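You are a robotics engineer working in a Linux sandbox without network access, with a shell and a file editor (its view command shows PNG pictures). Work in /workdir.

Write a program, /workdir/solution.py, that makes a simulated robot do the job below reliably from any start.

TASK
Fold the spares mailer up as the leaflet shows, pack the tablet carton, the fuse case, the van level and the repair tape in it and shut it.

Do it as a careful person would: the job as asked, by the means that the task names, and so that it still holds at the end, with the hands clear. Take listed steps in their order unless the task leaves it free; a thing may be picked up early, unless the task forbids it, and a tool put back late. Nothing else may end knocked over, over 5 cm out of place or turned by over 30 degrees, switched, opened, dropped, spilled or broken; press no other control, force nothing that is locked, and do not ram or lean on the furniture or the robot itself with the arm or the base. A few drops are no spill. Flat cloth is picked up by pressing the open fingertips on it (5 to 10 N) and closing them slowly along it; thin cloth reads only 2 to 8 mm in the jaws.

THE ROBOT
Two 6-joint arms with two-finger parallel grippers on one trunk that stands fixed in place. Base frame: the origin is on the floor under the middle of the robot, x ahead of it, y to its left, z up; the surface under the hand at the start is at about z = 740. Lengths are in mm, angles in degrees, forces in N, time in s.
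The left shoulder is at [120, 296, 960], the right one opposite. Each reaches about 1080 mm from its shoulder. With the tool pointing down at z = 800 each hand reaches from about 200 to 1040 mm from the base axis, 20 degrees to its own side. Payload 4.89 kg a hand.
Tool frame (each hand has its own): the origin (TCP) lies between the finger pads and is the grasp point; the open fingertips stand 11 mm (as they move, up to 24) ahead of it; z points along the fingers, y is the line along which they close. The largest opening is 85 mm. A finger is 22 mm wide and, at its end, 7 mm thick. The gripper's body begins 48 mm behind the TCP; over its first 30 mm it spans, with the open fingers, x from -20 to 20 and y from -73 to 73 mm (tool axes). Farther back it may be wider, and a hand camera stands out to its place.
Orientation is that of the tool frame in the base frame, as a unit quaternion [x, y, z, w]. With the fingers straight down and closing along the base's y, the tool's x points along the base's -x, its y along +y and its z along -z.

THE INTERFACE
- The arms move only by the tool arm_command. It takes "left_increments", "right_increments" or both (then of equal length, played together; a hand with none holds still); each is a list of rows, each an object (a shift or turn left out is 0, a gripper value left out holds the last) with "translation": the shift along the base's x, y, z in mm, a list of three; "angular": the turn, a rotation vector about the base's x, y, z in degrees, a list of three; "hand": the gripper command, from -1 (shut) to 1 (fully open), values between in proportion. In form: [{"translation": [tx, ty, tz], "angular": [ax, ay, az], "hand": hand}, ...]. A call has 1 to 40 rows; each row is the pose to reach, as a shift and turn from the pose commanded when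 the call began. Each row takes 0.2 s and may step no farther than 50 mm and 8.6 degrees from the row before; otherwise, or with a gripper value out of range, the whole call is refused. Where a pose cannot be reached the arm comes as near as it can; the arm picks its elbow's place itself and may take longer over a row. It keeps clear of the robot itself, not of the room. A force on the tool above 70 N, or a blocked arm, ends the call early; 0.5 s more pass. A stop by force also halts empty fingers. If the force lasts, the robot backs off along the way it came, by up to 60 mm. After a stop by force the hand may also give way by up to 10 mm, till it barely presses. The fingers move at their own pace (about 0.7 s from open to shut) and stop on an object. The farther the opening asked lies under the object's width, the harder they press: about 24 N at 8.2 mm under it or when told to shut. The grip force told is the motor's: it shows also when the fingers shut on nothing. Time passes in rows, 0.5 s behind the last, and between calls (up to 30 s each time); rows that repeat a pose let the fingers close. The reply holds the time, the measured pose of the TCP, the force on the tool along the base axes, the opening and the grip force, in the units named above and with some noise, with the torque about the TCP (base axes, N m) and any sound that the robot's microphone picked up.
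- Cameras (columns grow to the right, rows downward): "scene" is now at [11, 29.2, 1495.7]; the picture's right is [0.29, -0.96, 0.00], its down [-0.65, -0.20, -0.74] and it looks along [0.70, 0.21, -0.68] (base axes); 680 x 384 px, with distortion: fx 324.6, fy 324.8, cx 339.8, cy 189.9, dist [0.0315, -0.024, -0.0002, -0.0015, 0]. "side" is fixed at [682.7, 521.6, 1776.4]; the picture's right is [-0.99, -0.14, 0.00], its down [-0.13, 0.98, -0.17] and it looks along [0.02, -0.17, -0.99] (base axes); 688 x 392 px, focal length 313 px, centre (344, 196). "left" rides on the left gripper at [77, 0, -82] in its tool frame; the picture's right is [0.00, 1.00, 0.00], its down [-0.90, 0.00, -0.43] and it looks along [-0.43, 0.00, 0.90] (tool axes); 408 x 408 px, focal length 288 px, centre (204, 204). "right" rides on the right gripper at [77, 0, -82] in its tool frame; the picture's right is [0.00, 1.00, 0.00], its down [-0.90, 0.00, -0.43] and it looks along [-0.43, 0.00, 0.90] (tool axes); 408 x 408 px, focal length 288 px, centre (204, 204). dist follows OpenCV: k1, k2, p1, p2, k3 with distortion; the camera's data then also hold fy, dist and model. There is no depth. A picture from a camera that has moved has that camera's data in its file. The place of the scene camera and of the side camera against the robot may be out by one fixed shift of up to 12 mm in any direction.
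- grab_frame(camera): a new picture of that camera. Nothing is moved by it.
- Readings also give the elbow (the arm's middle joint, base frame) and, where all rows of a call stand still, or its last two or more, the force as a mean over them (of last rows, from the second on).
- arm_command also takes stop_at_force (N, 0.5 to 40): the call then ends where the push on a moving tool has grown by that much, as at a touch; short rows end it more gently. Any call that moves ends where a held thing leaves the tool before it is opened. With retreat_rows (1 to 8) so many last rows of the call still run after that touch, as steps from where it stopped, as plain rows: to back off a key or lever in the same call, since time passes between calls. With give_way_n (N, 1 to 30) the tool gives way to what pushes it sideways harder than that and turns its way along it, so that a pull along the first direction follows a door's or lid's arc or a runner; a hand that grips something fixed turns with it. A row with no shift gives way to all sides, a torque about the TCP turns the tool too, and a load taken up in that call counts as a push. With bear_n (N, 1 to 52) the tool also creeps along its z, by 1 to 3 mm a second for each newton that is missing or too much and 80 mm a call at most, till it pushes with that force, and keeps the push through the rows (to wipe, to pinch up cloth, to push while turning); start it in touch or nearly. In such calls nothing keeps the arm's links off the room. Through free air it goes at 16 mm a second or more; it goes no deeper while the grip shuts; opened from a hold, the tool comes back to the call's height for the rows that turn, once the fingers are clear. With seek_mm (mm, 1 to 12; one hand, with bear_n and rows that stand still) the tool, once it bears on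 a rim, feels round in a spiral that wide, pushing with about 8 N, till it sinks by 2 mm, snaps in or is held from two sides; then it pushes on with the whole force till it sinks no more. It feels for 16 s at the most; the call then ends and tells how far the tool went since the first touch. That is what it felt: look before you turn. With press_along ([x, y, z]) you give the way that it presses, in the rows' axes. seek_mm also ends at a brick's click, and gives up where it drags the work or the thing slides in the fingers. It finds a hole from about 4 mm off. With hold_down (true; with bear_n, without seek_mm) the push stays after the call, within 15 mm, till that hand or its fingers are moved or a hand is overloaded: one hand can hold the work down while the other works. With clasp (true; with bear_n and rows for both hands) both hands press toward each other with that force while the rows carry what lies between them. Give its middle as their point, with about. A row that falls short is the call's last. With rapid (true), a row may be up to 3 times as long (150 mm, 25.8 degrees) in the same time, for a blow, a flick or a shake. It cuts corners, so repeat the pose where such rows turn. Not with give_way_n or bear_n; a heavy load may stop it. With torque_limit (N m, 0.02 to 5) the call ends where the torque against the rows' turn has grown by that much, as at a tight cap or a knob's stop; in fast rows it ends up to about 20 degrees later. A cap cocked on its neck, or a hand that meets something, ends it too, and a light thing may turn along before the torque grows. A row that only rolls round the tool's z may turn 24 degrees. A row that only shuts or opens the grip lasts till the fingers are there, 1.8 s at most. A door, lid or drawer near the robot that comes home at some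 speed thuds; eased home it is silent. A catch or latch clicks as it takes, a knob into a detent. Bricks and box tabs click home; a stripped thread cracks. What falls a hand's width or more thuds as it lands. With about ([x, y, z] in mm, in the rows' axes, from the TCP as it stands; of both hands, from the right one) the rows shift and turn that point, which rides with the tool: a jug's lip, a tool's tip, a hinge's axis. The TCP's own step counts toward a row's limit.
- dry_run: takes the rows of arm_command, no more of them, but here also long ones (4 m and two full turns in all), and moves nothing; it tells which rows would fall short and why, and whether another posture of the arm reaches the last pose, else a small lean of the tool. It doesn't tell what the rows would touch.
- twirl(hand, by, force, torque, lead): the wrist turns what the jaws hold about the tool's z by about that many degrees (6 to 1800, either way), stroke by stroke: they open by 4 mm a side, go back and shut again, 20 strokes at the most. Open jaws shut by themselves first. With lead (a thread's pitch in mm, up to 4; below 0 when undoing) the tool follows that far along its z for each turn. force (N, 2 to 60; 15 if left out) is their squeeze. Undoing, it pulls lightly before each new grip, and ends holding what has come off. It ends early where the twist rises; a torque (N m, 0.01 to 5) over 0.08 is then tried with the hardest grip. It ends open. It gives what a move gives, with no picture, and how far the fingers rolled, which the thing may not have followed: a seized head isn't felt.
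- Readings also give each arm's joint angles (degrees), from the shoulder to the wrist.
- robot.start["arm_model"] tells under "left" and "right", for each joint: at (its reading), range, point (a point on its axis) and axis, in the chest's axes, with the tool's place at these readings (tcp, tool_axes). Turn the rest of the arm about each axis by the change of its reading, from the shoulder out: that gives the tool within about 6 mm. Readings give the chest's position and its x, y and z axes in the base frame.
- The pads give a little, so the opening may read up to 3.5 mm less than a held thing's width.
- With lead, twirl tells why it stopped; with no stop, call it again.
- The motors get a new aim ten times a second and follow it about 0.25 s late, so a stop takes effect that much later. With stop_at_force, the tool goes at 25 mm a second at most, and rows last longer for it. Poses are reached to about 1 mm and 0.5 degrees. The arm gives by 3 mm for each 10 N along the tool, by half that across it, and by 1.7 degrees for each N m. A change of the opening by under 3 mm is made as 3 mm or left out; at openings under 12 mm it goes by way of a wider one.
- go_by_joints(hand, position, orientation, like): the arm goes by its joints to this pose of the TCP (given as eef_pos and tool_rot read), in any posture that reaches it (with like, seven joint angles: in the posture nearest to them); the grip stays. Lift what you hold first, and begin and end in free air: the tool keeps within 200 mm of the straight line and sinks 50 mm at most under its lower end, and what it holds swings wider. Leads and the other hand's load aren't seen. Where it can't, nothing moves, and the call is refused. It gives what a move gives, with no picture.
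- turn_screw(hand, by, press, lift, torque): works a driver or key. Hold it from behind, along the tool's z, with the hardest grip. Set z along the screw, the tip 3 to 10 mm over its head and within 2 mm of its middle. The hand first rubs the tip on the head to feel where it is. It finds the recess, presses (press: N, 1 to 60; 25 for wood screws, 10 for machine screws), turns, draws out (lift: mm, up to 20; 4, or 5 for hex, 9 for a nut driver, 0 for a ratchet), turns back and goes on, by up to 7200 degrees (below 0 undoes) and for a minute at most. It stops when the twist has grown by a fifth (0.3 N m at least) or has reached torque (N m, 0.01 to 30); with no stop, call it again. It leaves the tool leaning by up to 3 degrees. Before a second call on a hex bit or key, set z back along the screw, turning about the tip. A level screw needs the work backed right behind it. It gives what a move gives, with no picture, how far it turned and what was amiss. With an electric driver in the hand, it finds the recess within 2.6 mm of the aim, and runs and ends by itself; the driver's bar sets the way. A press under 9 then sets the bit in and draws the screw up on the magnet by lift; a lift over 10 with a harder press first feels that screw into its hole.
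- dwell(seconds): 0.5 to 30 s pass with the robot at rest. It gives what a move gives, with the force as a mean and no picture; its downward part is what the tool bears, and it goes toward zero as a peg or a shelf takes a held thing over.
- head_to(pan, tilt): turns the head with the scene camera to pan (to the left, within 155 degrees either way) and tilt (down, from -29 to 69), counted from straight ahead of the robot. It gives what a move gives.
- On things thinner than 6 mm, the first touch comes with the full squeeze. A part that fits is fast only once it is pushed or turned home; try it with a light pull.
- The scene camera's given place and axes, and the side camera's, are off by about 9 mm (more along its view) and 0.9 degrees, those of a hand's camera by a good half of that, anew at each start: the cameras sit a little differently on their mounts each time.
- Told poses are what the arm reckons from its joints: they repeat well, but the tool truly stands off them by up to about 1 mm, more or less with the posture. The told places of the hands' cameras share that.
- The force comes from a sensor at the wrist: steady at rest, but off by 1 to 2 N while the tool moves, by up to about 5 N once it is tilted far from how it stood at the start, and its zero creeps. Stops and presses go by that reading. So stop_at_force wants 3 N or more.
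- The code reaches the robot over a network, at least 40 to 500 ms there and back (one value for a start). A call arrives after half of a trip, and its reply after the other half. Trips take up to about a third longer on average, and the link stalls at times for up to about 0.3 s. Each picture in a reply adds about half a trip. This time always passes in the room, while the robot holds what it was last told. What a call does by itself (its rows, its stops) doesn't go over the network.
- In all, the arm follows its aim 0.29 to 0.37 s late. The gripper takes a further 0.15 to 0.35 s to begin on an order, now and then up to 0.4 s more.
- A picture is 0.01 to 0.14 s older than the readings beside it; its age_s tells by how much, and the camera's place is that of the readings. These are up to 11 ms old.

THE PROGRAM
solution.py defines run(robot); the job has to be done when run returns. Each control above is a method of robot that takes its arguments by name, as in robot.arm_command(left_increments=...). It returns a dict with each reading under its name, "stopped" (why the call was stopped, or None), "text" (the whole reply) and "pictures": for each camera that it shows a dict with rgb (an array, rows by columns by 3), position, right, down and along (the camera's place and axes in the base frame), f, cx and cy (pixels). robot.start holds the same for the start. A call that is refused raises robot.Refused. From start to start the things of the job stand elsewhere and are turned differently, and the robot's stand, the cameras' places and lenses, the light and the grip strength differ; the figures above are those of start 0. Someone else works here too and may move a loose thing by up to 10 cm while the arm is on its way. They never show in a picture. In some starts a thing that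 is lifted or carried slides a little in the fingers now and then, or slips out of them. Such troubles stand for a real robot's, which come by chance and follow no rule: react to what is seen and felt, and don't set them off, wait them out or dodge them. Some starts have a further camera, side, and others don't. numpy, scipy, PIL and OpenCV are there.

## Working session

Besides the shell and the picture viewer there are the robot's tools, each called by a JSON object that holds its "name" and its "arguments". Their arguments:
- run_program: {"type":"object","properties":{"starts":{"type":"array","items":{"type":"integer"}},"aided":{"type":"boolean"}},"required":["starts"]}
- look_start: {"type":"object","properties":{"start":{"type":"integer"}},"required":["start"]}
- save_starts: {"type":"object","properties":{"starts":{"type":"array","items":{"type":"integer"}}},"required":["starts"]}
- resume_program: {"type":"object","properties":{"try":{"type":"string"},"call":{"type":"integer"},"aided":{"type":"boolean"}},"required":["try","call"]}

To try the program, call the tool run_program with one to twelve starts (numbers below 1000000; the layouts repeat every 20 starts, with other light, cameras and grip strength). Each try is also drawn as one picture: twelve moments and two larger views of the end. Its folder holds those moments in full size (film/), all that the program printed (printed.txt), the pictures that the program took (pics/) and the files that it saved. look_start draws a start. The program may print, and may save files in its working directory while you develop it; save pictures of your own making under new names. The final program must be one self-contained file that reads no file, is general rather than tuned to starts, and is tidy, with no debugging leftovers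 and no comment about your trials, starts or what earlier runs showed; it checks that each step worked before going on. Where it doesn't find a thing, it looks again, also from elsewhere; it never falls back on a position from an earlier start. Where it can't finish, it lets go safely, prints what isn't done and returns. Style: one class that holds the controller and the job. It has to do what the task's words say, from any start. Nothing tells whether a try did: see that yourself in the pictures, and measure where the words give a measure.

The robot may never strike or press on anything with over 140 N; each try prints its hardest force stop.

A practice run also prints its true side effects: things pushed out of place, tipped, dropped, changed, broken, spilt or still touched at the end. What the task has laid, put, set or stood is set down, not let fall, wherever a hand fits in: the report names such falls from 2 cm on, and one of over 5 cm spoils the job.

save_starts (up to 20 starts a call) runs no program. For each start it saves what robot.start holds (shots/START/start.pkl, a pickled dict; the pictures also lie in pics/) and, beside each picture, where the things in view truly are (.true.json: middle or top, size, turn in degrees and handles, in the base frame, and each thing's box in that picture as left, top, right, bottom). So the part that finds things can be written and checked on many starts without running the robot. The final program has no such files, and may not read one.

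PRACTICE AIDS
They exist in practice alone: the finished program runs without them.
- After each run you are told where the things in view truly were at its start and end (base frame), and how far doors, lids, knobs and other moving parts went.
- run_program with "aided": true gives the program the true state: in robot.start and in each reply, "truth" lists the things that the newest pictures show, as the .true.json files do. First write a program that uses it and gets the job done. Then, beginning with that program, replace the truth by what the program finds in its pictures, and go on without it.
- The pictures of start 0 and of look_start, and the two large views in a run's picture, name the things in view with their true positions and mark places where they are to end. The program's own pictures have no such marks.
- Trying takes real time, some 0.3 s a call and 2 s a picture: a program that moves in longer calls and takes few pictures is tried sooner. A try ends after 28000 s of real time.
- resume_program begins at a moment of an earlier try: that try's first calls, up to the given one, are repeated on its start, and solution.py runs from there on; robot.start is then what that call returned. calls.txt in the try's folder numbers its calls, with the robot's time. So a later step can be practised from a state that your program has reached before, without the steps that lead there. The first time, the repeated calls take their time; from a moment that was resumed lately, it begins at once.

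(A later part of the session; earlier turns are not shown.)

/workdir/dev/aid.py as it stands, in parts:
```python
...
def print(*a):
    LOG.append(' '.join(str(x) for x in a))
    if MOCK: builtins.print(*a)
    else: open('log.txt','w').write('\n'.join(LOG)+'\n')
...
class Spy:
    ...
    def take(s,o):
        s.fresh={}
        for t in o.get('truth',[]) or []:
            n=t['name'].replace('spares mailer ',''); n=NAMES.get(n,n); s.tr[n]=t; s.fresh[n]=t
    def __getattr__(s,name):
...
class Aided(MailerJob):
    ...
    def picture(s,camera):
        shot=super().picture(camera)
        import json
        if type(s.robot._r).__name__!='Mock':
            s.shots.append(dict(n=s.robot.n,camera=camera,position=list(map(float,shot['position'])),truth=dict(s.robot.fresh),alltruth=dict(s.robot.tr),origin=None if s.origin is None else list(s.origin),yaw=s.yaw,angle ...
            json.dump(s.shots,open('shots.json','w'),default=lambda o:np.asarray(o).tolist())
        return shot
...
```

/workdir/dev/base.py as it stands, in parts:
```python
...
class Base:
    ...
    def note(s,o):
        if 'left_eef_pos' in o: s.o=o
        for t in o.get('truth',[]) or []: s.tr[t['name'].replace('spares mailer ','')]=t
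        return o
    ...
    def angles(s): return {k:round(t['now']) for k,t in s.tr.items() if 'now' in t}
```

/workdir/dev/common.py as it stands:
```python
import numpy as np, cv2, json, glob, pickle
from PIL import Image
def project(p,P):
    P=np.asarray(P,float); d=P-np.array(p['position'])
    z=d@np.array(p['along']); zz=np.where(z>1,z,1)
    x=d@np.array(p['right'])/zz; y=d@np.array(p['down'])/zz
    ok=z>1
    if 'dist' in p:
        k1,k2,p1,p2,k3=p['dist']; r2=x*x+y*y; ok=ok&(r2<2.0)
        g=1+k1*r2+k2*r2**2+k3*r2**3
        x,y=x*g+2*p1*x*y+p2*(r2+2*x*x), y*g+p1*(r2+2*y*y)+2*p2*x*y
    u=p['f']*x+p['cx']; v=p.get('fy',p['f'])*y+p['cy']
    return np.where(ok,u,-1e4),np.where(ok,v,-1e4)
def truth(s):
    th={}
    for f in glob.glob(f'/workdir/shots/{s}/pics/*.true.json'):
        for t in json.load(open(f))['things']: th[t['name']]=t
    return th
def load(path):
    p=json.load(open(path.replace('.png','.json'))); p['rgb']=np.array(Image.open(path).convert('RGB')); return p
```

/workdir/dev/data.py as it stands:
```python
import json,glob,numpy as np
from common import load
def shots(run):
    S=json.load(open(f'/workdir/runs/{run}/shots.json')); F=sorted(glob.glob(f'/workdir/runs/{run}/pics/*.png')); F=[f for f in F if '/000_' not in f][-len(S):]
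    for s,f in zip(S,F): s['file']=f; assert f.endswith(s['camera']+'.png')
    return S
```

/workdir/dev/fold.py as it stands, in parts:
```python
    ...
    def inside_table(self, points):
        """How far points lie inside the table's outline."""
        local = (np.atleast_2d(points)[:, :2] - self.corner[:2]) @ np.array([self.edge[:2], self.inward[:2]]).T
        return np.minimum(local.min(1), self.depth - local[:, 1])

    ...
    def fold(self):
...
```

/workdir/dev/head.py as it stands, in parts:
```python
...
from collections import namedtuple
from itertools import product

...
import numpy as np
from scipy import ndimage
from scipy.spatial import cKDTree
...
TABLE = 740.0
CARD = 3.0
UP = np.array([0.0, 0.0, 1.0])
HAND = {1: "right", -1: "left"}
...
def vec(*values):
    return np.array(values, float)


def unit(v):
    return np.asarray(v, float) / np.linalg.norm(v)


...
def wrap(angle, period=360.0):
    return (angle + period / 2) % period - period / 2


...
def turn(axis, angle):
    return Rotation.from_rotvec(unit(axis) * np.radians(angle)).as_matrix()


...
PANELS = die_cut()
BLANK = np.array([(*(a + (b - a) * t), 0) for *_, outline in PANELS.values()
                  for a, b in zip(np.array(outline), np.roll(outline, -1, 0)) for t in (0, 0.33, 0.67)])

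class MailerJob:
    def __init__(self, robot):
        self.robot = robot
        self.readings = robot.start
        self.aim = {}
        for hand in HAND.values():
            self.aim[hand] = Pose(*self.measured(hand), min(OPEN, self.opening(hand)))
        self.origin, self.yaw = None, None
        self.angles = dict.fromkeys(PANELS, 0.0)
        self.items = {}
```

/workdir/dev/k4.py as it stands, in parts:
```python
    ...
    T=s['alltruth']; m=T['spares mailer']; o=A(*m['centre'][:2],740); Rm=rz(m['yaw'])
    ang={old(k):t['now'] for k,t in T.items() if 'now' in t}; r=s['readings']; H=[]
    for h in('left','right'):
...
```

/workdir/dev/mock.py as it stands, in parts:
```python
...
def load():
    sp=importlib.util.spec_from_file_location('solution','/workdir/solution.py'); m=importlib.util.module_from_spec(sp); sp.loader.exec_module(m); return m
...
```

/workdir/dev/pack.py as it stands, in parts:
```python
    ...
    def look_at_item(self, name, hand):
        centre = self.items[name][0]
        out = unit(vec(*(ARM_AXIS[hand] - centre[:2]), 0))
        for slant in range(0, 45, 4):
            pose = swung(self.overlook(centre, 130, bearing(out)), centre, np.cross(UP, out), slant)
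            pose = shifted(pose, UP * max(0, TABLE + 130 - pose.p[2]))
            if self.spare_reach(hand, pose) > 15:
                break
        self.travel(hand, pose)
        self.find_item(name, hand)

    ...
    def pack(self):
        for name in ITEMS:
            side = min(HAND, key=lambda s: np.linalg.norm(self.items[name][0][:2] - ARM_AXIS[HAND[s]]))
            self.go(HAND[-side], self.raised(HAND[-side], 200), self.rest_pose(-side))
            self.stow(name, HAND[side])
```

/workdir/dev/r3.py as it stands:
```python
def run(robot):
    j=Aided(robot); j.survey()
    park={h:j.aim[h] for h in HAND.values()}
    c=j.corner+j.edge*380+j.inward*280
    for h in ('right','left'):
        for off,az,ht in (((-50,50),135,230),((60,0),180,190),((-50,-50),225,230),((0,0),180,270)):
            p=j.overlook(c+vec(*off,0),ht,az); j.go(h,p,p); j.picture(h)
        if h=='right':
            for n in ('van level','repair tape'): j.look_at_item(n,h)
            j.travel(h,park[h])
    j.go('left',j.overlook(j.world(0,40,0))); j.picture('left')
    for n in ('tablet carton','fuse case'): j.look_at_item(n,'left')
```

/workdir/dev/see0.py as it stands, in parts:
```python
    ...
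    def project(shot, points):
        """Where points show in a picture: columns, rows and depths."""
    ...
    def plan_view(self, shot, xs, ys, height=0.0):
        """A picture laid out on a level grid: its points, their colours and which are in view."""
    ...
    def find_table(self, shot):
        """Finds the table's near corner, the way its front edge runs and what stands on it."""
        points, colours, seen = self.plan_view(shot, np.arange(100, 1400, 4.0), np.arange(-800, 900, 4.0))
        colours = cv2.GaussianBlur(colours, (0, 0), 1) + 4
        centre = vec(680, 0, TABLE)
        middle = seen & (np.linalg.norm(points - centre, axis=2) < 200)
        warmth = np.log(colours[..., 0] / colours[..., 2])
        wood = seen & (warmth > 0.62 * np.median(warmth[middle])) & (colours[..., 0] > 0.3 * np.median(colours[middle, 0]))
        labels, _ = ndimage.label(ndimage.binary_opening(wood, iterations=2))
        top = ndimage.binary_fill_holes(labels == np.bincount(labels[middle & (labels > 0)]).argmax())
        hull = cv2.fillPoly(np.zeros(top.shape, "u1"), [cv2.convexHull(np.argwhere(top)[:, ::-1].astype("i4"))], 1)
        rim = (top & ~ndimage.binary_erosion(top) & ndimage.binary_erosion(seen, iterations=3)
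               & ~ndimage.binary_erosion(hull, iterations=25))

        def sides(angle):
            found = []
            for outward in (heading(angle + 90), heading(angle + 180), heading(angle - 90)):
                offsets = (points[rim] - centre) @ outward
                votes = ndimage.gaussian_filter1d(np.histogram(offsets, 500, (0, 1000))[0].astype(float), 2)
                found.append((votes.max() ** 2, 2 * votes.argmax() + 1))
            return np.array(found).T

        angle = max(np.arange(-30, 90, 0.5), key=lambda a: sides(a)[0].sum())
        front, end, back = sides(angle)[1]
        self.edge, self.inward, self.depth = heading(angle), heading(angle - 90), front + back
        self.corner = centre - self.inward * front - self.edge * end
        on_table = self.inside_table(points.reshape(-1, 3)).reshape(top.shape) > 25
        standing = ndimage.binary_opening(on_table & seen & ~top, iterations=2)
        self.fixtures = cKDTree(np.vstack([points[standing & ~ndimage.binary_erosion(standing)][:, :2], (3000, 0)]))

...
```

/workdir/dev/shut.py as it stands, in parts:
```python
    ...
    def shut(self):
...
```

View /tmp/m.png

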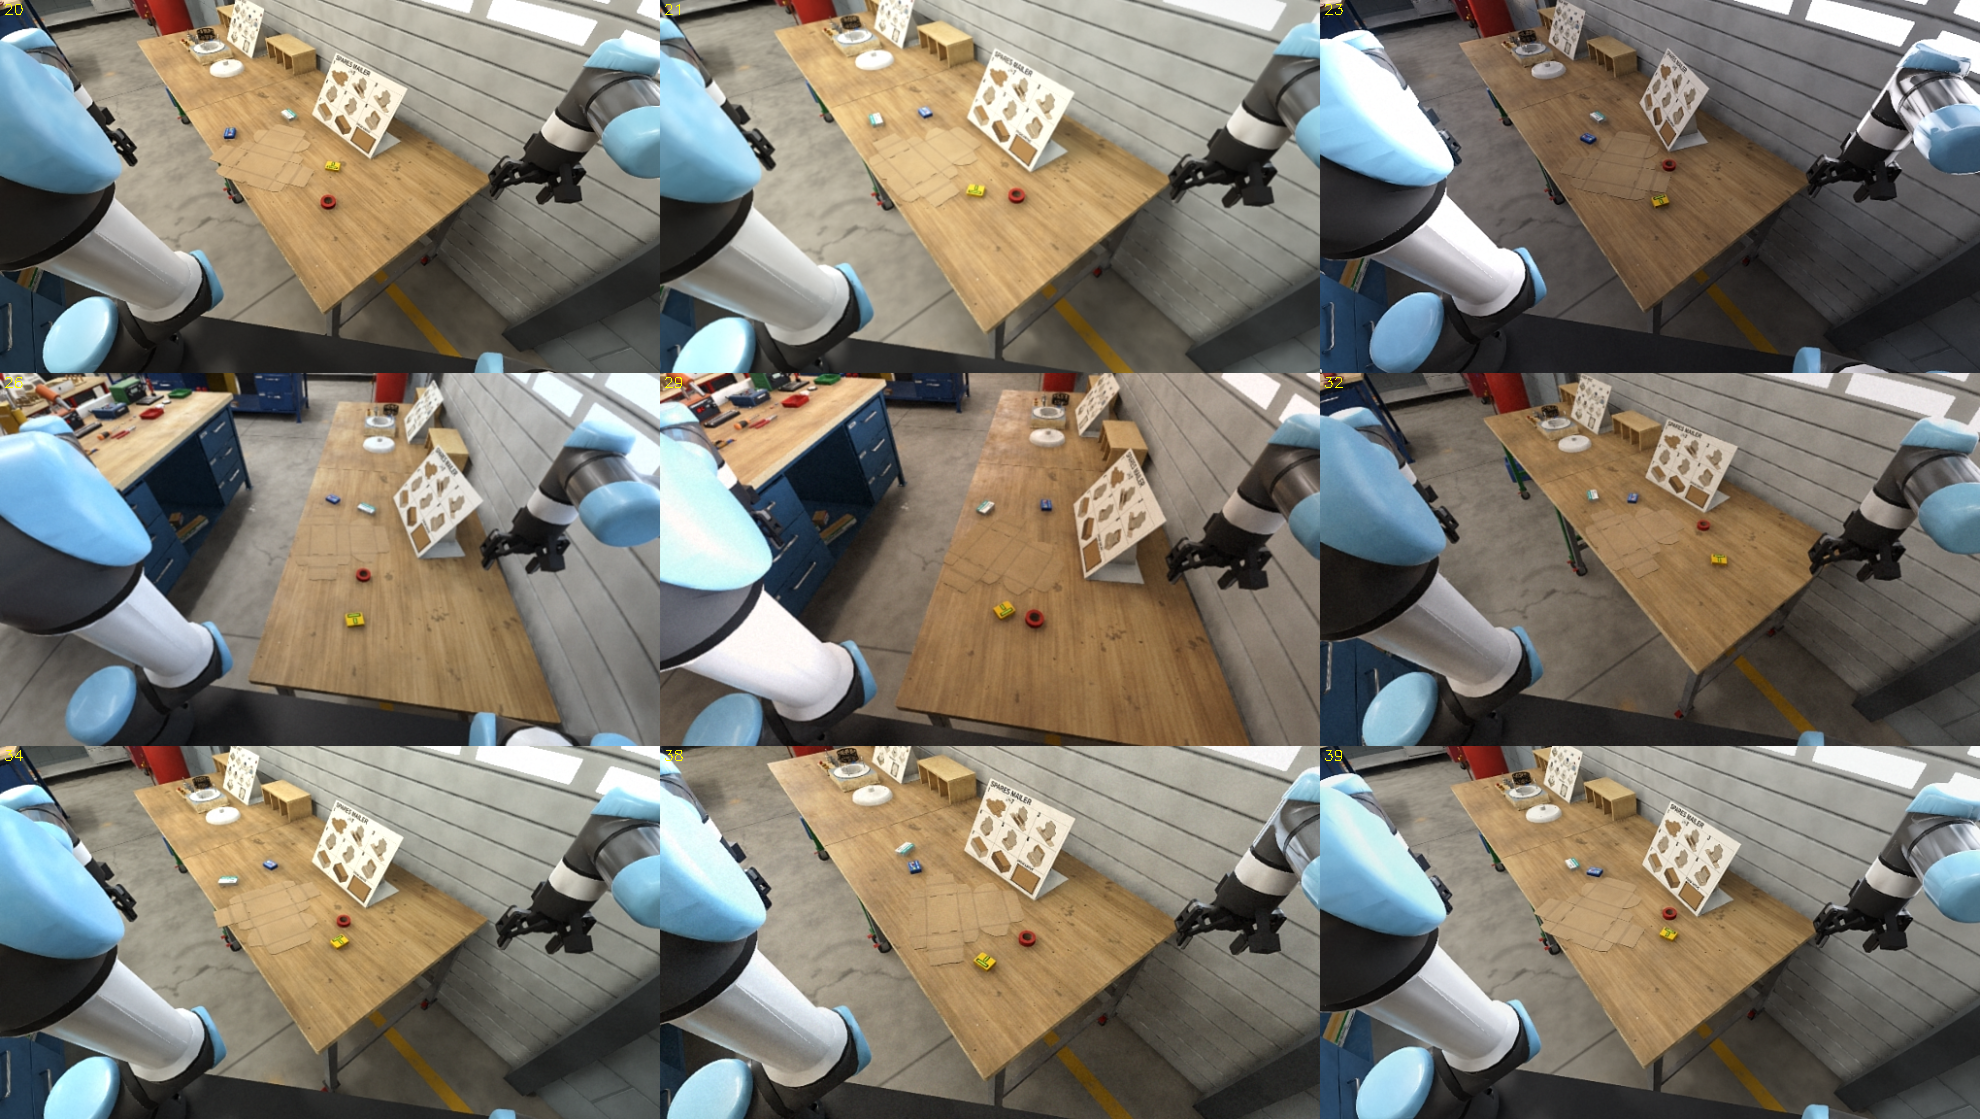

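```bash
cd /workdir/dev; cat > see1.py <<'E'

    @staticmethod
    def on_table(shot, pixels):
        """The points of the table top that show at these pixels of a hand's camera."""
        slopes = (pixels + 0.5 - (shot["cx"], shot["cy"])) / shot["f"]
        rays = slopes @ np.array([shot["right"], shot["down"]]) + shot["along"]
        return shot["position"] + rays * ((TABLE - shot["position"][2]) / rays[:, 2:])

    @staticmethod
    def remounted(shot, error):
        """A picture's data, put right for a shift and a turn of the camera on its mount."""
        frame = np.column_stack([shot["right"], shot["down"], shot["along"]])
        right, down, along = (frame @ Rotation.from_rotvec(error[3:], degrees=True).as_matrix()).T
        return {**shot, "position": shot["position"] + frame @ error[:3], "right": right, "down": down, "along": along}

    def mount_error(self, shots, centre):
        """The error of a camera's mount that makes its pictures of the table agree."""
        views = []
        for shot in shots:
            points, colours, seen = self.plan_view(shot, centre[0] + np.arange(-330, 330.0), centre[1] + np.arange(-330, 330.0))
            usable = ndimage.binary_erosion(seen & brownish(colours, seen) & (self.inside_table(points) > 10), iterations=14)
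            grey = np.log(colours.sum(2) + 12)
            detail = cv2.GaussianBlur(grey, (0, 0), 1.2) - cv2.GaussianBlur(grey, (0, 0), 7)
            views.append((np.clip(128 + 900 * detail, 0, 255).astype("u1"), usable))
        pairs = []
        for (a, (first, here)), (b, (second, there)) in combinations(enumerate(views), 2):
            marks = cv2.goodFeaturesToTrack(first, 150, 0.02, 9, mask=(here & there).astype("u1"), blockSize=9)
            if marks is None:
                continue
            moved = cv2.calcOpticalFlowPyrLK(first, second, marks, None, winSize=(21, 21), maxLevel=2)[0]
            back = cv2.calcOpticalFlowPyrLK(second, first, moved, None, winSize=(21, 21), maxLevel=2)[0]
            good = np.linalg.norm(back - marks, axis=2)[:, 0] < 0.3
            pairs.append([(i, np.column_stack(self.project(shots[i], points[0, 0] + np.pad(at[good, 0, ::-1], ((0, 0), (0, 1))))[:2]))
                          for i, at in ((a, marks), (b, moved))])

        def gaps(error):
            spots = [[self.on_table(self.remounted(shots[i], error), pixels) for i, pixels in pair] for pair in pairs]
            return np.concatenate([(a - b)[:, :2].ravel() for a, b in spots] + [error / (5, 5, 5, 0.6, 0.6, 0.6)])

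        error = np.zeros(6)
        for scale in (3.0, 0.5):
            error = optimize.least_squares(gaps, error, loss="cauchy", f_scale=scale).x
        return error, np.sum(abs(gaps(error)) < 0.7) // 2, gaps

    def mailer_edges(self, angles, eye):
        """The card's edges that can be seen from `eye`: points, directions and panels, in the mailer's frame."""
        frames = folded(angles)
        points = np.vstack([EDGES[name][0] @ R.T + p for name, (R, p) in frames.items()])
        directions = np.vstack([EDGES[name][1] @ R.T for name, (R, _) in frames.items()])
        owners = np.concatenate([[name] * len(EDGES[name][0]) for name in frames])
        shown = np.ones(len(points), bool)
        for name, (R, p) in frames.items():
            start, end = (points - p) @ R - UP * CARD / 2, (eye - p) @ R - UP * CARD / 2
            crossing = start + (end - start) * (start[:, 2] / (start[:, 2] - end[2] + 1e-9))[:, None]
            corners = np.array(PANELS[name][3])
            sides = np.roll(corners, -1, 0) - corners
            offsets = crossing[:, None, :2] - corners
            turns = sides[:, 0] * offsets[..., 1] - sides[:, 1] * offsets[..., 0]
            shown &= ~((start[:, 2] * end[2] < 0) & ((turns > 0).all(1) | (turns < 0).all(1)))
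        return points[shown], directions[shown], owners[shown]

    def edge_match(self, shot, field, edges, origin, yaw):
        """How well each edge point agrees with the picture, with the mailer at this place."""
        rotation = turn(UP, yaw)
        u, v, _ = self.project(shot, origin + np.array([edges[0], edges[0] + edges[1]]) @ rotation.T)
        run = u[1] - u[0] + 1j * (v[1] - v[0])
        seen = cv2.remap(field, u[:1].astype("f4"), v[:1].astype("f4"), cv2.INTER_LINEAR)[0]
        return -((seen[:, 0] + 1j * seen[:, 1]) * np.conj(run / abs(run)) ** 2).real

    def search_mailer(self, shot, centre, radius, yaws, cell):
        """The likeliest place of the mailer over a wide area, by its level edges."""
        points, directions, _ = self.mailer_edges(self.angles, (shot["position"] - centre) @ turn(UP, np.mean(yaws)))
        steps = np.arange(-radius - 300, radius + 300, cell)
        half = int(300 / cell)
        layers = []
        for height in (2.0, 60.0):
            chosen = (abs(points[:, 2] - height) < 5) & (abs(directions[:, 2]) < 0.2)
            if chosen.any():
                _, colours, seen = self.plan_view(shot, centre[0] + steps, centre[1] + steps, height)
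                layers.append((chosen, cv2.GaussianBlur(edge_field(colours, seen), (0, 0), 3.5 / cell)))
        places = []
        for yaw in yaws:
            rotation, score = turn(UP, yaw), 0
            for chosen, field in layers:
                i, j, _ = np.round(points[chosen] @ rotation.T / cell + half).astype(int).T
                dx, dy, _ = rotation @ directions[chosen].T
                stencil = np.zeros((2 * half + 1, 2 * half + 1, 2), "f4")
                stencil[i, j] = np.column_stack([dx * dx - dy * dy, -2 * dx * dy])
                score = score + cv2.matchTemplate(field, stencil, cv2.TM_CCORR)
            i, j = np.unravel_index(score.argmax(), score.shape)
            places.append((score.max(), centre + vec(steps[i + half], steps[j + half], 0), yaw))
        return sorted(places, key=lambda place: -place[0])

    def fit_mailer(self, shot, field, origin, yaw):
        """Improves a guess at the mailer's place.  Returns the score and the place."""
        edges = self.mailer_edges(self.angles, (shot["position"] - origin) @ turn(UP, yaw))
        change = np.zeros(3)
        for blur, step in ((3.0, 4.0), (1.0, 1.5)):
            soft = cv2.GaussianBlur(field, (0, 0), blur)
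            best = optimize.minimize(
                lambda c: -self.edge_match(shot, soft, edges, origin + vec(c[0], c[1], 0), yaw + c[2] / 2).mean(), change,
                method="Nelder-Mead", options={"initial_simplex": change + step * np.eye(4, 3), "xatol": 0.05})
            change = best.x
        return -best.fun, origin + vec(change[0], change[1], 0), yaw + change[2] / 2
E
cat > helpers.py <<'E'


def folded(angles):
    """Where each panel is when its crease stands at these angles: a rotation and a shift."""
    frames = {"base": (np.eye(3), np.zeros(3))}
    for name, (parent, hinge, out, _) in list(PANELS.items())[1:]:
        bend, pivot = turn(np.cross((*out, 0), UP), angles[name]), vec(*hinge, CARD / 2)
        rotation, shift = frames[parent]
        frames[name] = (rotation @ bend, rotation @ (pivot - bend @ pivot) + shift)
    return frames


def edge_points(name):
    """Points along a panel's edges on both faces, with their directions.  The base has four slots, too."""
    corners = np.array(PANELS[name][3], float)
    lines = [(a, b, z, 7) for a, b in zip(corners, np.roll(corners, -1, 0)) for z in (0, CARD)]
    if name == "base":
        lines += [(vec(sx * x, sy * 19), vec(sx * x, sy * 41), CARD, 2) for sx, sy, x in product(HAND, HAND, (90, 94))]
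    samples = [((*(a + (b - a) * t), z), (*unit(b - a), 0)) for a, b, z, step in lines
               for count in [max(1, round(np.linalg.norm(b - a) / step))] for t in (np.arange(count) + 0.5) / count]
    return np.array(samples).transpose(1, 0, 2)


EDGES = {name: edge_points(name) for name in PANELS}


def brownish(colours, seen):
    """Which pixels show wood or card, thin dark lines included."""
    soft = cv2.GaussianBlur(colours, (0, 0), 1) + 8
    warmth = np.log(soft[..., 0] / soft[..., 2])
    return ~ndimage.binary_opening(warmth < 0.4 * np.percentile(warmth[seen], 75), iterations=3)


def edge_field(colours, seen):
    """For each pixel the strength and the doubled direction of the edge through it, on wood and card only."""
    logs = np.log(cv2.GaussianBlur(colours, (0, 0), 0.7) + 12)
    tint = cv2.GaussianBlur(logs[..., 1] - logs[..., 2], (0, 0), 1)
    field = sum((cv2.Sobel(layer, -1, 1, 0) + 1j * cv2.Sobel(layer, -1, 0, 1)) ** 2 for layer in (logs.mean(2), TINT * tint))
    usable = ndimage.binary_erosion(seen & brownish(colours, seen), iterations=3)
    field = usable * field / (abs(field) + SAT * np.median(abs(field[usable])))
    field = np.dstack([field.real, field.imag]).astype("f4")
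    return (field - cv2.GaussianBlur(field, (0, 0), 12)) * usable[..., None]
TINT=1.5; SAT=4.0
E
python3 - <<'E'
s=open('head.py').read()
s=s.replace("from itertools import product","from itertools import combinations, product").replace("from scipy import ndimage","from scipy import ndimage, optimize")
i=s.index("\n\nclass MailerJob"); open('head.py','w').write(s[:i]); open('init.py','w').write(s[i:])
s=open('fold.py').read()
s=s.replace('''        local = (np.atleast_2d(points)[:, :2] - self.corner[:2]) @ np.array([self.edge[:2], self.inward[:2]]).T
        return np.minimum(local.min(1), self.depth - local[:, 1])''','''        local = (np.atleast_2d(points)[..., :2] - self.corner[:2]) @ np.array([self.edge[:2], self.inward[:2]]).T
        return np.minimum(local.min(-1), self.depth - local[..., 1])''')
open('fold.py','w').write(s)
s=open('see0.py').read()
s=s.replace("self.inside_table(points.reshape(-1, 3)).reshape(top.shape) > 25","self.inside_table(points) > 25")
open('see0.py','w').write(s)
E
cat > mk.sh <<'E'
#!/bin/bash
cd /workdir/dev; cat head.py helpers.py init.py motion.py see0.py see1.py fold.py pack.py shut.py aid.py "$1" > ${2:-../solution.py}
E
cat >> data.py <<'E'
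import importlib.util,pickle,os,time
def module():
    os.system('/workdir/dev/mk.sh /dev/null /tmp/sol.py')
    sp=importlib.util.spec_from_file_location('solution','/tmp/sol.py'); m=importlib.util.module_from_spec(sp); sp.loader.exec_module(m); m.MOCK=True; return m
def job(m):
    class R: start=pickle.load(open('/workdir/shots/0/start.pkl','rb'))
    return m.MailerJob(R)
def pic(s):
    p=load(s['file'])
    for k in('position','right','down','along'): p[k]=np.array(p[k],float)
    return p
R21=[f'021_start{n}' for n in (20,21,23,24,26,29,32,34,38,39)]
np.set_printoptions(suppress=True,precision=1,linewidth=200)
E
cat > v1.py <<'E'
from data import *
m=module()
for r in R21:
    S=shots(r); j=job(m); sc=pic(S[0]); j.find_table(sc); T=S[0]['alltruth']['spares mailer']; o=m.vec(*T['centre'][:2],740)
    t=time.time(); P=j.search_mailer(sc,m.vec(750,200,740),330,np.arange(-180,180,2.5),3.0); t=time.time()-t
    far=[p for p in P if abs(m.wrap(p[2]-P[0][2]))>8 or np.linalg.norm(p[1]-P[0][1])>25]
    print(r,'scene %.1fs'%t,'score %.0f next %.0f'%(P[0][0],far[0][0]),(P[0][1]-o)[:2],m.wrap(P[0][2]-T['yaw']),end=' | ')
    c=j.corner+j.edge*380+j.inward*280; E={}
    for h in('right','left'):
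        e,n,g=j.mount_error([pic(s) for s in S if s['camera']==h][:4],c); E[h]=e; print(h[0],e,n,len(g(e))//2,end=' ')
    s=[s for s in S if s['camera']=='left'][4]
    for p in (pic(s),j.remounted(pic(s),E['left'])):
        col=p['rgb'].astype('f4'); f=m.edge_field(col,np.ones(col.shape[:2],bool))
        Q=j.search_mailer(p,P[0][1],60,P[0][2]+np.arange(-6,7,2.),2.0)
        sc_,oo,yy=j.fit_mailer(p,f,*Q[0][1:]); print('| %.2f'%sc_,(oo-o)[:2],round(m.wrap(yy-T['yaw']),1),end=' ')
    print()
E
python3 v1.py
```

```text
021_start20 scene 1.0s score 175 next 135 [19.  6.] 0.5 | r [-1.1 -4.6  6.6  0.   0.  -0.4] 156 254 l [-1.2  2.5 11.4 -0.2  0.2 -0.4] 155 244 | 0.29 [-6.8  1.2] -0.7 | 0.27 [-0.6  1.3] -0.0 
021_start21 scene 1.1s score 189 next 141 [-2.  3.] 0.0 | r [ 0.5 -2.3 -3.2  0.8 -0.2 -0.1] 129 225 l [ 2.9 -4.1 -1.3  0.4  0.1  0.1] 160 281 | 0.33 [ 8.5 -2.6] -0.4 | 0.33 [2.  1.1] -0.5 
021_start23 scene 1.2s score 175 next 132 [19.  0.] 1.0 | r [ 6.7  0.7 -1.5  0.2  0.5  0.2] 220 340 l [-0.4 -1.1 17.6  0.2 -0.3 -0.2] 249 357 | 0.19 [-1.2  3.8] -0.2 | 0.30 [-1.2  2.5] -0.4 
021_start24 scene 1.0s score 169 next 120 [-14.  -5.] 0.5 | r [ 0.6  3.6 -0.9  0.3  0.2  0.3] 137 227 l [-3.3  0.5 11.5  0.4 -0.  -0.7] 157 246 | 0.25 [1.4 5. ] -0.4 | 0.28 [-0.3 -0.4] 0.0 
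021_start26 scene 1.0s score 121 next 88 [14.  2.] -0.5 | r [-5.8 -0.4 -4.  -0.4  0.2  0. ] 210 326 l [0.4 1.9 1.5 0.4 0.  0.5] 166 265 | 0.27 [ 2.7 -2. ] 0.1 | 0.27 [-0.8  0.8] -0.1 
021_start29 scene 1.0s score 122 next 92 [-28.  -5.] 1.5 | r [-5.8  3.4  1.9  0.2  0.1 -0.2] 181 317 l [-0.6 -1.2 -0.2  0.4 -0.2 -0.1] 163 271 | 0.33 [2.3 4.1] 0.3 | 0.31 [-1.4  2.1] 0.2 
021_start32 scene 1.1s score 143 next 114 [-12.  -5.] 0.0 | r [ 0.7  5.6 -0.3  0.  -0.3  0.2] 165 283 l [ 3.1 -3.2 -2.3  0.2  0.2  0.1] 179 298 | 0.32 [ 6.6 -3.5] -0.3 | 0.32 [1.2 0.8] -0.3 
021_start34 scene 1.2s score 169 next 127 [-12.  -9.] 1.0 | r [ 7.7  0.4  3.7  0.  -0.3  0. ] 187 316 l [ 2.9 -1.3 -2.7  0.1 -0.2  0.4] 135 240 | 0.30 [ 4.7 -3. ] 0.3 | 0.32 [ 2.1 -1.9] -0.1 
021_start38 scene 1.0s score 172 next 118 [15. -8.] -0.5 | r [ 0.   2.1 -3.6 -0.6 -0.   0.1] 177 262 l [-2.9 -5.3  2.9 -0.2 -0.2 -0.3] 166 253 | 0.32 [2.  4.8] -0.8 | 0.30 [-2.   2.6] -0.2 
021_start39 scene 1.0s score 168 next 133 [-3. -9.] 1.0 | r [-2.9 -1.7  7.7 -0.6 -0.2  0. ] 174 302 l [ 1.2 -4.2 13.4 -0.  -0.  -0.1] 198 325 | 0.24 [ 1.5 -0.6] -0.2 | 0.29 [-0.9  1.2] 0.3 
```

```bash
cd /workdir/dev; cat > v2.py <<'E'
from data import *
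import cv2
from PIL import Image
m=module()
ims=[]
for r in ('021_start23','021_start34','021_start38'):
    S=shots(r); j=job(m); sc=pic(S[0]); j.find_table(sc)
    c=j.corner+j.edge*380+j.inward*280
    P=[pic(s) for s in S if s['camera']=='left'][:4]
    print([ (s['readings']['t'],np.round(np.array(pic(s)['position'])-(np.array(s['readings']['left_eef_pos'])+m.Rotation.from_quat(s['readings']['left_tool_rot']).apply([77,0,-82])),1), json.load(open(s['file'].replace('png','json'))).get('age_s')) for s in S if s['camera']=='left'][:4])
    e,n,g=j.mount_error(P,c)
    pairs=[c_.cell_contents for c_ in g.__closure__ if isinstance(c_.cell_contents,list) and isinstance(c_.cell_contents[0],list)][0]
    im=j.plan_view(j.remounted(P[3],e),c[0]+np.arange(-330,330.),c[1]+np.arange(-330,330.))[1].astype('u1').copy()
    for k,pair in enumerate(pairs):
        a,b=[j.on_table(j.remounted(P[i],e),px) for i,px in pair]; d=a-b
        print(r,[i for i,_ in pair],len(d),np.median(d,0)[:2],np.median(abs(d-np.median(d,0)),0)[:2])
        for p,q in zip(a,d):
            p=p-c+330; col=[(255,0,0),(0,160,0),(0,0,255),(255,0,255),(0,200,200),(0,0,0)][k]
            cv2.circle(im,(int(p[1]),int(p[0])),2,col,-1); cv2.line(im,(int(p[1]),int(p[0])),(int(p[1]+10*q[1]),int(p[0]+10*q[0])),col,1)
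    ims.append(im[60:-60,30:-30])
Image.fromarray(np.hstack(ims)).save('/tmp/m.png')
E
python3 v2.py
```

```text
[(26.9, array([ 0.8,  0.1, -0.4]), 0.042), (29.1, array([ 0.6,  0.4, -1. ]), 0.025), (31.4, array([ 0.7,  0.5, -0.5]), 0.042), (33.6, array([ 0.7,  0.2, -0.7]), 0.015)]
021_start23 [0, 1] 50 [ 0.1 -0. ] [0.3 0.4]
021_start23 [0, 2] 43 [ 0.1 -0.2] [0.2 0.4]
021_start23 [0, 3] 76 [-0.   0.1] [0.2 0.5]
021_start23 [1, 2] 52 [0.1 0.2] [0.3 0.4]
021_start23 [1, 3] 75 [-0.  0.] [0.3 0.2]
021_start23 [2, 3] 58 [0.  0.3] [0.2 0.4]
[(27.6, array([ 0. , -0.7, -0.8]), 0.037), (30.0, array([ 0.2, -0.3, -0.7]), 0.053), (32.4, array([ 0.1, -0.6, -0.8]), 0.055), (34.8, array([ 0.2, -0.7, -0.5]), 0.051)]
021_start34 [0, 1] 30 [ 0.1 -0.4] [0.4 0.6]
021_start34 [0, 2] 27 [ 0.2 -1.2] [0.3 2.5]
021_start34 [0, 3] 48 [-0.2 -0.4] [0.2 0.8]
021_start34 [1, 2] 32 [-0.9 -0.2] [1.2 1.3]
021_start34 [1, 3] 45 [-0.6 -0.1] [0.6 0.4]
021_start34 [2, 3] 55 [-0.1  0.2] [0.4 1.1]
[(25.0, array([ 0.2,  0.5, -0.8]), 0.05), (27.1, array([ 0.4,  0.5, -0.7]), 0.024), (29.3, array([ 0.3,  0.5, -0.6]), 0.052), (31.5, array([ 0.4,  0.3, -0.7]), 0.036)]
021_start38 [0, 1] 33 [0.1 0.1] [0.3 0.4]
021_start38 [0, 2] 15 [-0.  -0.2] [0.2 0.3]
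021_start38 [0, 3] 64 [-0.2  0.2] [0.3 1.2]
021_start38 [1, 2] 35 [-0.   0.1] [0.3 0.4]
021_start38 [1, 3] 54 [-0.3  0.1] [0.3 0.3]
021_start38 [2, 3] 49 [-0.3  0.5] [0.4 1. ]
```

View /tmp/m.png

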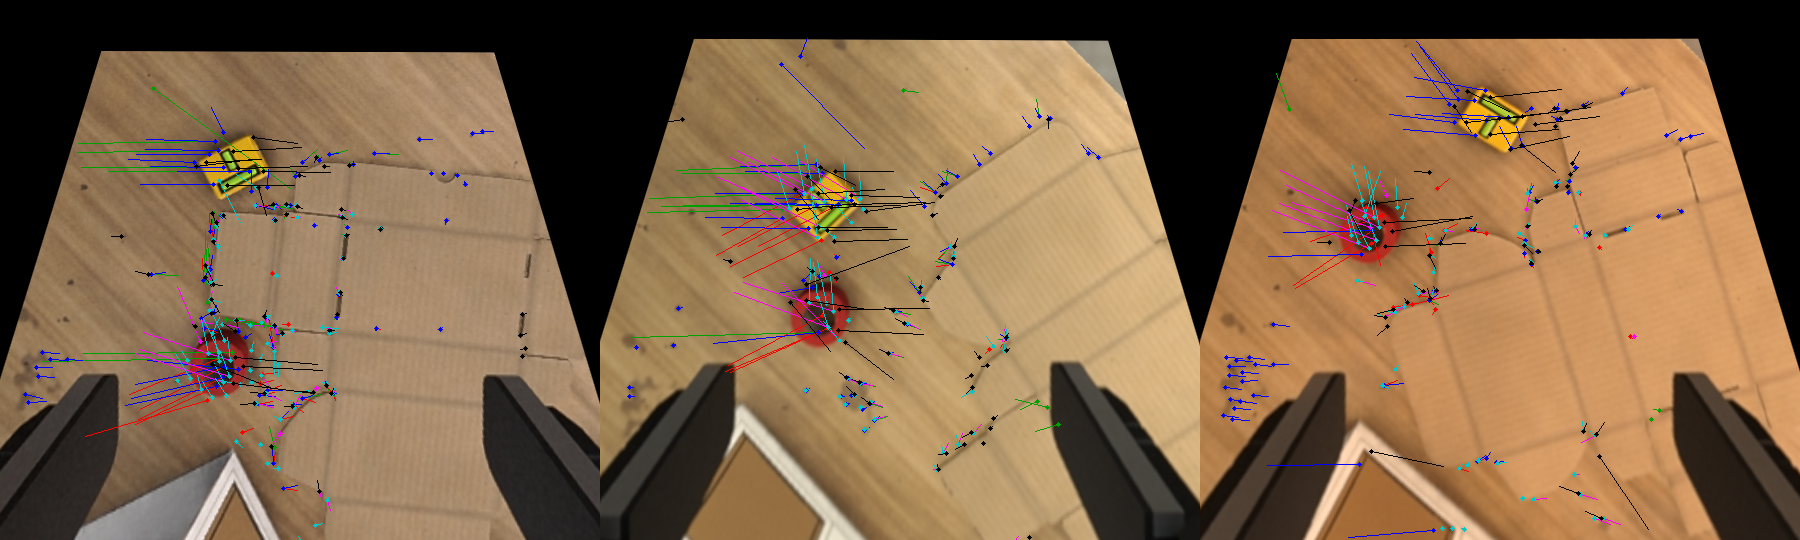

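```bash
cd /workdir/dev; cat > v3.py <<'E'
from data import *
import cv2,sys
from scipy import ndimage,optimize
from itertools import combinations
m=module()
def dense(j,shots,centre,T,hb,onlywood=False):
    g=np.arange(-300,300,3.); x,y=np.meshgrid(centre[0]+g,centre[1]+g); P=np.c_[x.ravel(),y.ravel(),np.full(x.size,740.)]
    P=P[j.inside_table(P)>15]
    for n in m.ITEMS: P=P[np.linalg.norm(P[:,:2]-T[n]['centre'][:2],axis=1)>70]
    M=T['spares mailer']; B=m.vec(*M['centre'][:2],740)+m.BLANK@m.turn(m.UP,M['yaw']).T
    hull=cv2.convexHull(B[:,:2].astype('f4')); ins=np.array([cv2.pointPolygonTest(hull,(float(a),float(b)),True) for a,b,_ in P])
    P[:,2]+=hb*(ins>-5)
    if onlywood: P=P[ins<-10]
    P=P[:len(P)//100*100].reshape(100,-1,3)
    L=[];U=[]
    for s in shots:
        col=s['rgb'].astype('f4'); ok=m.brownish(col,np.ones(col.shape[:2],bool)); ok=ndimage.binary_erosion(ok,iterations=16)
        u,v,_=j.project(s,P); U.append(cv2.remap(ok.astype('u1'),u.astype('f4'),v.astype('f4'),0)>0); L.append(np.log(col.sum(2)+12))
    e=np.zeros(6)
    for sg in (6,3,1.2):
        D=[cv2.GaussianBlur(l,(0,0),sg)-cv2.GaussianBlur(l,(0,0),sg*3) for l in L]
        D=[d/np.median(abs(d[:250])) for d in D]; D=[np.tanh(d/4)*4 for d in D]
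        def res(e):
            V=[]
            for s,d in zip(shots,D):
                u,v,_=j.project(j.remounted(s,e),P); V.append(ndimage.map_coordinates(d,[v,u],order=1))
            return np.concatenate([(V[a]-V[b])[U[a]&U[b]] for a,b in combinations(range(len(shots)),2)]+[3*e/(5,5,8,.6,.6,.6)])
        r=optimize.least_squares(res,e,loss='soft_l1',x_scale=(5,5,8,.6,.6,.6),max_nfev=12); e=r.x
    return e,np.median(abs(r.fun)),len(r.fun)
for hb,ow in ((0,False),(2.5,False),(0,True)):
  errs=[]
  for r in R21:
    S=shots(r); j=job(m); sc=pic(S[0]); j.find_table(sc); T=S[0]['alltruth']; M=T['spares mailer']; o=m.vec(*M['centre'][:2],740)
    c=j.corner+j.edge*380+j.inward*280; t=time.time()
    e,q,n=dense(j,[pic(s) for s in S if s['camera']=='left'][:4],c,T,hb,ow); t=time.time()-t
    p=j.remounted(pic([s for s in S if s['camera']=='left'][4]),e)
    col=p['rgb'].astype('f4'); f=m.edge_field(col,np.ones(col.shape[:2],bool))
    sc_,oo,yy=j.fit_mailer(p,f,o,M['yaw']); print(r,e,'%.2f'%q,n,'%.1fs | %.2f'%(t,sc_),(oo-o)[:2],round(m.wrap(yy-M['yaw']),1)); errs.append((oo-o)[:2])
  print(hb,ow,np.mean(errs,0),np.std(errs,0))
E
python3 v3.py
```

```text
021_start20 [-0.   0.3  0.1 -0.4  0.  -0.3] 0.79 81089 3.7s | 0.28 [-4.2  1.3] -0.4
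021_start21 [ 0.  -0.1 -0.   0.6  0.3  0.1] 0.60 70117 3.5s | 0.32 [ 4. -1.] -0.3
021_start23 [-0.  -0.   0.3  0.6 -0.3 -0. ] 0.71 74221 3.1s | 0.22 [-5.   1.7] -0.2
021_start24 [-0.  -0.   0.1  0.5 -0.3 -0.1] 0.54 76436 3.2s | 0.27 [-2.2  3.3] -0.4
021_start26 [0.  0.  0.  0.2 0.1 0.2] 0.57 95527 4.1s | 0.27 [-2.   0.8] 0.2
021_start29 [-0.  -0.3  0.   0.5 -0.2 -0. ] 0.45 87684 3.4s | 0.31 [-1.1  2.5] 0.2
021_start32 [ 0.1 -0.1 -0.   0.5  0.4  0. ] 0.59 83339 3.2s | 0.31 [ 3.  -0.8] -0.1
021_start34 [ 0.  -0.1 -0.4  0.2  0.1  0.1] 0.48 72084 2.8s | 0.30 [ 3.3 -2.5] 0.2
021_start38 [-0.1 -0.1 -0.   0.4 -0.5 -0. ] 0.59 98175 3.5s | 0.32 [-0.5  0.7] -0.9
021_start39 [-0.  -0.1  0.4  0.6 -0.  -0.1] 0.70 71281 3.3s | 0.28 [-3.1 -1. ] 0.1
0 False [-0.8  0.5] [3.  1.7]
021_start20 [-0.   0.2  0.1 -0.5  0.  -0.2] 0.78 80606 3.9s | 0.28 [-3.6  1.3] -0.5
021_start21 [ 0.  -0.1 -0.   0.6  0.3  0. ] 0.59 69579 3.3s | 0.32 [ 4.1 -1. ] -0.3
021_start23 [-0.  -0.   0.3  0.5 -0.4 -0. ] 0.65 73734 3.4s | 0.22 [-4.4  1.3] -0.2
021_start24 [-0.1  0.   0.   0.5 -0.3 -0.1] 0.54 75966 3.3s | 0.27 [-1.9  3.3] -0.4
021_start26 [0.  0.  0.  0.2 0.1 0.2] 0.55 95072 3.7s | 0.27 [-1.8  0.7] 0.2
021_start29 [-0.  -0.1 -0.   0.5 -0.2 -0. ] 0.45 87223 3.9s | 0.31 [-0.8  2.5] 0.1
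021_start32 [ 0.  -0.1 -0.1  0.4  0.4  0. ] 0.57 82800 3.6s | 0.31 [ 3.  -0.9] -0.1
021_start34 [-0.  -0.  -0.4  0.2  0.1  0.1] 0.47 71534 2.8s | 0.30 [ 3.6 -2.6] 0.2
021_start38 [-0.1 -0.1 -0.   0.3 -0.5 -0. ] 0.58 97650 3.9s | 0.32 [0.  0.4] -0.9
021_start39 [ 0.  -0.1  0.3  0.6 -0.  -0.1] 0.66 70746 3.2s | 0.28 [-2.9 -1. ] 0.1
2.5 False [-0.5  0.4] [2.9 1.7]
021_start20 [-0.   0.1  0.1 -0.5 -0.  -0.3] 0.80 54502 2.5s | 0.28 [-3.6  0.9] -0.5
021_start21 [ 0.  -0.1 -0.1  0.4  0.1  0.1] 0.66 43280 2.2s | 0.33 [ 5.4 -2.1] -0.5
021_start23 [-0.   0.   0.4  0.3 -0.7 -0.1] 0.73 23357 2.1s | 0.20 [-2.9 -0.9] -0.2
021_start24 [-0.  -0.   0.   0.5 -0.3 -0.2] 0.52 35897 2.4s | 0.27 [-2.3  3.3] -0.2
021_start26 [ 0.  -0.1  0.   0.1  0.   0.3] 0.55 48521 2.3s | 0.27 [-1.7  0.4] 0.1
021_start29 [-0.  -0.3  0.   0.5 -0.2 -0.1] 0.45 37346 2.2s | 0.31 [-0.9  2.6] 0.2
021_start32 [-0.  -0.1 -0.2  0.2  0.2  0.1] 0.70 49064 2.4s | 0.32 [ 5.1 -2.3] -0.3
021_start34 [ 0.  -0.  -0.3  0.1  0.1  0.2] 0.49 36920 2.3s | 0.30 [ 4.  -2.8] 0.2
021_start38 [-0.2 -0.1 -0.   0.3 -0.6 -0. ] 0.74 30136 1.8s | 0.32 [ 0.3 -0.3] -1.0
021_start39 [-0.1 -0.   0.1  0.4 -0.2 -0.1] 0.66 36109 2.2s | 0.27 [-1.4 -2.3] -0.1
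0 True [ 0.2 -0.3] [3.2 2. ]
```

```bash
cd /workdir/dev; sed -i 's/D=\[np.tanh(d\/4)\*4 for d in D\]/D=[np.tanh(d.astype(float)\/4)*4 for d in D]/; s/g=np.arange(-300,300,3.)/g=np.arange(-300,300,4.)/' v3.py; python3 v3.py
```

```text
021_start20 [-6.3  4.2 -4.9  0.1  0.6 -1.3] 0.73 45584 2.3s | 0.24 [-3.6 -2.2] 0.6
021_start21 [ 2.7 -3.  -2.9  0.5  0.1  0.1] 0.40 39365 1.7s | 0.33 [1.5 0.7] -0.4
021_start23 [ 0.2 -0.6 15.6  0.2 -0.4 -0.3] 0.46 41736 1.9s | 0.32 [-0.7  1.1] 0.0
021_start24 [-3.6  0.9  3.8  0.6  0.  -0.5] 0.45 42970 2.2s | 0.29 [-1.2  1.8] 0.1
021_start26 [-0.1  1.6 -4.5  0.5  0.1  0.6] 0.57 53718 2.0s | 0.27 [-1.5  0.6] -0.2
021_start29 [-0.6 -1.6 -5.7  0.4 -0.2 -0.1] 0.46 49214 2.6s | 0.32 [-3.5  1.8] 0.2
021_start32 [ 2.8 -3.3 -2.8  0.2  0.2 -0.1] 0.41 46847 2.4s | 0.32 [0.7 0.4] -0.1
021_start34 [ 2.3 -0.9 -5.1  0.2 -0.2  0.1] 0.43 40463 2.3s | 0.32 [ 1.6 -1.6] 0.3
021_start38 [-2.7 -4.3 -1.  -0.  -0.2 -0.6] 0.53 55182 2.6s | 0.32 [-2.5 -0.7] -0.3
021_start39 [ 1.3 -3.1 10.9  0.1 -0.  -0.3] 0.52 40027 2.8s | 0.31 [-1.1  0.2] 0.5
0 False [-1.   0.2] [1.8 1.3]
021_start20 [-6.6  5.2 -4.9  0.1  0.6 -1.1] 0.72 45301 2.2s | 0.24 [-2.9 -2.3] 0.4
021_start21 [ 2.  -2.9 -3.8  0.5  0.2  0.1] 0.39 39046 2.4s | 0.34 [1.3 0.4] -0.4
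021_start23 [-0.4  0.2 14.1  0.2 -0.3 -0.2] 0.43 41411 2.1s | 0.34 [-0.5  0.7] -0.0
021_start24 [-4.1  0.3  4.6  0.4  0.1 -0.5] 0.43 42714 2.6s | 0.29 [-0.7  1.7] 0.1
021_start26 [-0.6  1.  -3.8  0.4  0.2  0.6] 0.54 53477 2.8s | 0.27 [-2.6 -0.1] -0.2
021_start29 [-0.7 -1.9 -6.2  0.4 -0.2 -0.1] 0.45 48959 2.7s | 0.32 [-3.4  1.9] 0.2
021_start32 [ 2.2 -2.9 -3.3  0.2  0.3  0. ] 0.38 46522 2.5s | 0.33 [1.1 0.4] -0.1
021_start34 [ 1.8 -0.5 -5.8  0.2 -0.1  0.1] 0.38 40133 2.8s | 0.32 [ 2.3 -1.4] 0.3
021_start38 [-3.1 -3.5 -2.8 -0.  -0.2 -0.6] 0.51 54875 2.6s | 0.32 [-2.7  0.7] -0.2
021_start39 [ 0.8 -2.5  9.7  0.1 -0.  -0.2] 0.50 39701 2.4s | 0.32 [-0.9 -0.4] 0.3
2.5 False [-0.9  0.2] [1.9 1.2]
021_start20 [-14.    6.8 -16.   -0.    0.8  -1.7] 0.78 30610 1.8s | 0.13 [ -2.  -10.1] 0.6
021_start21 [-0.4 -3.  -9.1  0.5  0.4 -0.3] 0.42 24245 1.8s | 0.33 [-0.9 -1.3] 0.2
021_start23 [-1.7 -0.3 11.1  0.2 -0.3 -0.7] 0.47 13104 1.2s | 0.33 [-1.8 -0. ] 0.5
021_start24 [-3.7 -1.3 -0.9  0.3  0.  -0.5] 0.46 20159 2.0s | 0.26 [-2.7  1.4] 0.1
021_start26 [-1.3  0.4 -3.7  0.3  0.1  0.7] 0.54 27296 1.6s | 0.27 [-2.5 -0.8] -0.3
021_start29 [-1.4 -1.9 -1.1  0.3 -0.1 -0.2] 0.41 20935 1.4s | 0.32 [-1.9  2.2] 0.4
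021_start32 [ -2.1  -3.6 -12.1   0.2   0.5  -0.8] 0.50 27558 1.8s | 0.29 [-2.1 -2.4] 0.8
021_start34 [ -0.8  -0.6 -10.9   0.2   0.   -0.2] 0.47 20691 1.4s | 0.32 [ 0.8 -1.3] 0.8
021_start38 [-15.   -3.5 -12.8  -0.6   0.2  -2.3] 1.09 16897 1.4s | 0.24 [ 1.3 -7.5] 1.6
021_start39 [-3.1 -1.5  0.4  0.2  0.1 -0.6] 0.60 20250 1.6s | 0.27 [-1.8 -3.4] 0.6
0 True [-1.3 -2.3] [1.3 3.6]
```

```bash
cd /workdir/dev; cat > v4.py <<'E'
from data import *
import cv2
from PIL import Image
m=module()
import itertools
W=900; canv={c:np.full((W,W,3),255,'u1') for c in('scene','hand')}
COL={'tablet carton':(0,170,170),'fuse case':(0,0,255),'van level':(200,170,0),'repair tape':(255,0,0),'wood':(0,0,0)}
def put(c,a,b,col):
    x=(W*(a+2.2)/4.6).astype(int).clip(0,W-1); y=(W*(1-(b+2.2)/4.6)).astype(int).clip(0,W-1); canv[c][y,x]=col
tiles=[]
for r in R21:
    S=shots(r); j=job(m); j.find_table(pic(S[0])); T=S[0]['alltruth']; row=[]
    for s in S:
        if s['camera']!='scene' and s['caller'][0]!='find_item': continue
        p=pic(s); c='scene' if s['camera']=='scene' else 'hand'
        names=list(m.ITEMS) if c=='scene' else [min(m.ITEMS,key=lambda n:np.hypot(*(np.array(j.project(p,np.array(T[n]['centre']))[:2])-204)))]
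        for n in names:
            t=T[n]; g=np.arange(-110,110,1. if c=='hand' else 2)
            P,col,seen=j.plan_view(p,t['centre'][0]+g,t['centre'][1]+g,t['size'][2])
            L=np.log(cv2.GaussianBlur(col,(0,0),1)+8); a=L[...,0]-L[...,1]; b=L[...,1]-L[...,2]
            ok=seen&(j.inside_table(P)>25); a=a-np.median(a[ok]); b=b-np.median(b[ok])
            q=(P-t['centre'])@m.turn(m.UP,t['yaw']); ins=(abs(q[...,0])<t['size'][0]/2-8)&(abs(q[...,1])<t['size'][1]/2-8)
            put(c,a[ins],b[ins],COL[n])
            if c=='hand':
                d=np.hypot(a,b); row.append(np.vstack([col.astype('u1'),np.dstack([np.clip(d*255/.6,0,255)*seen]*3).astype('u1')])[::1,::1])
    tiles.append(np.hstack(row))
for c in canv.values():
    for k in np.arange(-2,2.4,.5):
        x=int(W*(k+2.2)/4.6); c[:,x]=200 if k else 0; c[W-x]=200 if k else 0
top=cv2.resize(np.hstack(list(canv.values())),(1320,660),interpolation=cv2.INTER_AREA)
bot=np.hstack(tiles[2:3]+tiles[5:6]+tiles[8:9]); bot=cv2.resize(bot,(1980,330),interpolation=cv2.INTER_AREA)
Image.fromarray(np.vstack([np.hstack([top,np.zeros((660,660,3),'u1')]),bot])).save('/tmp/m.png')
E
python3 v4.py
```

```text
(no output)
```

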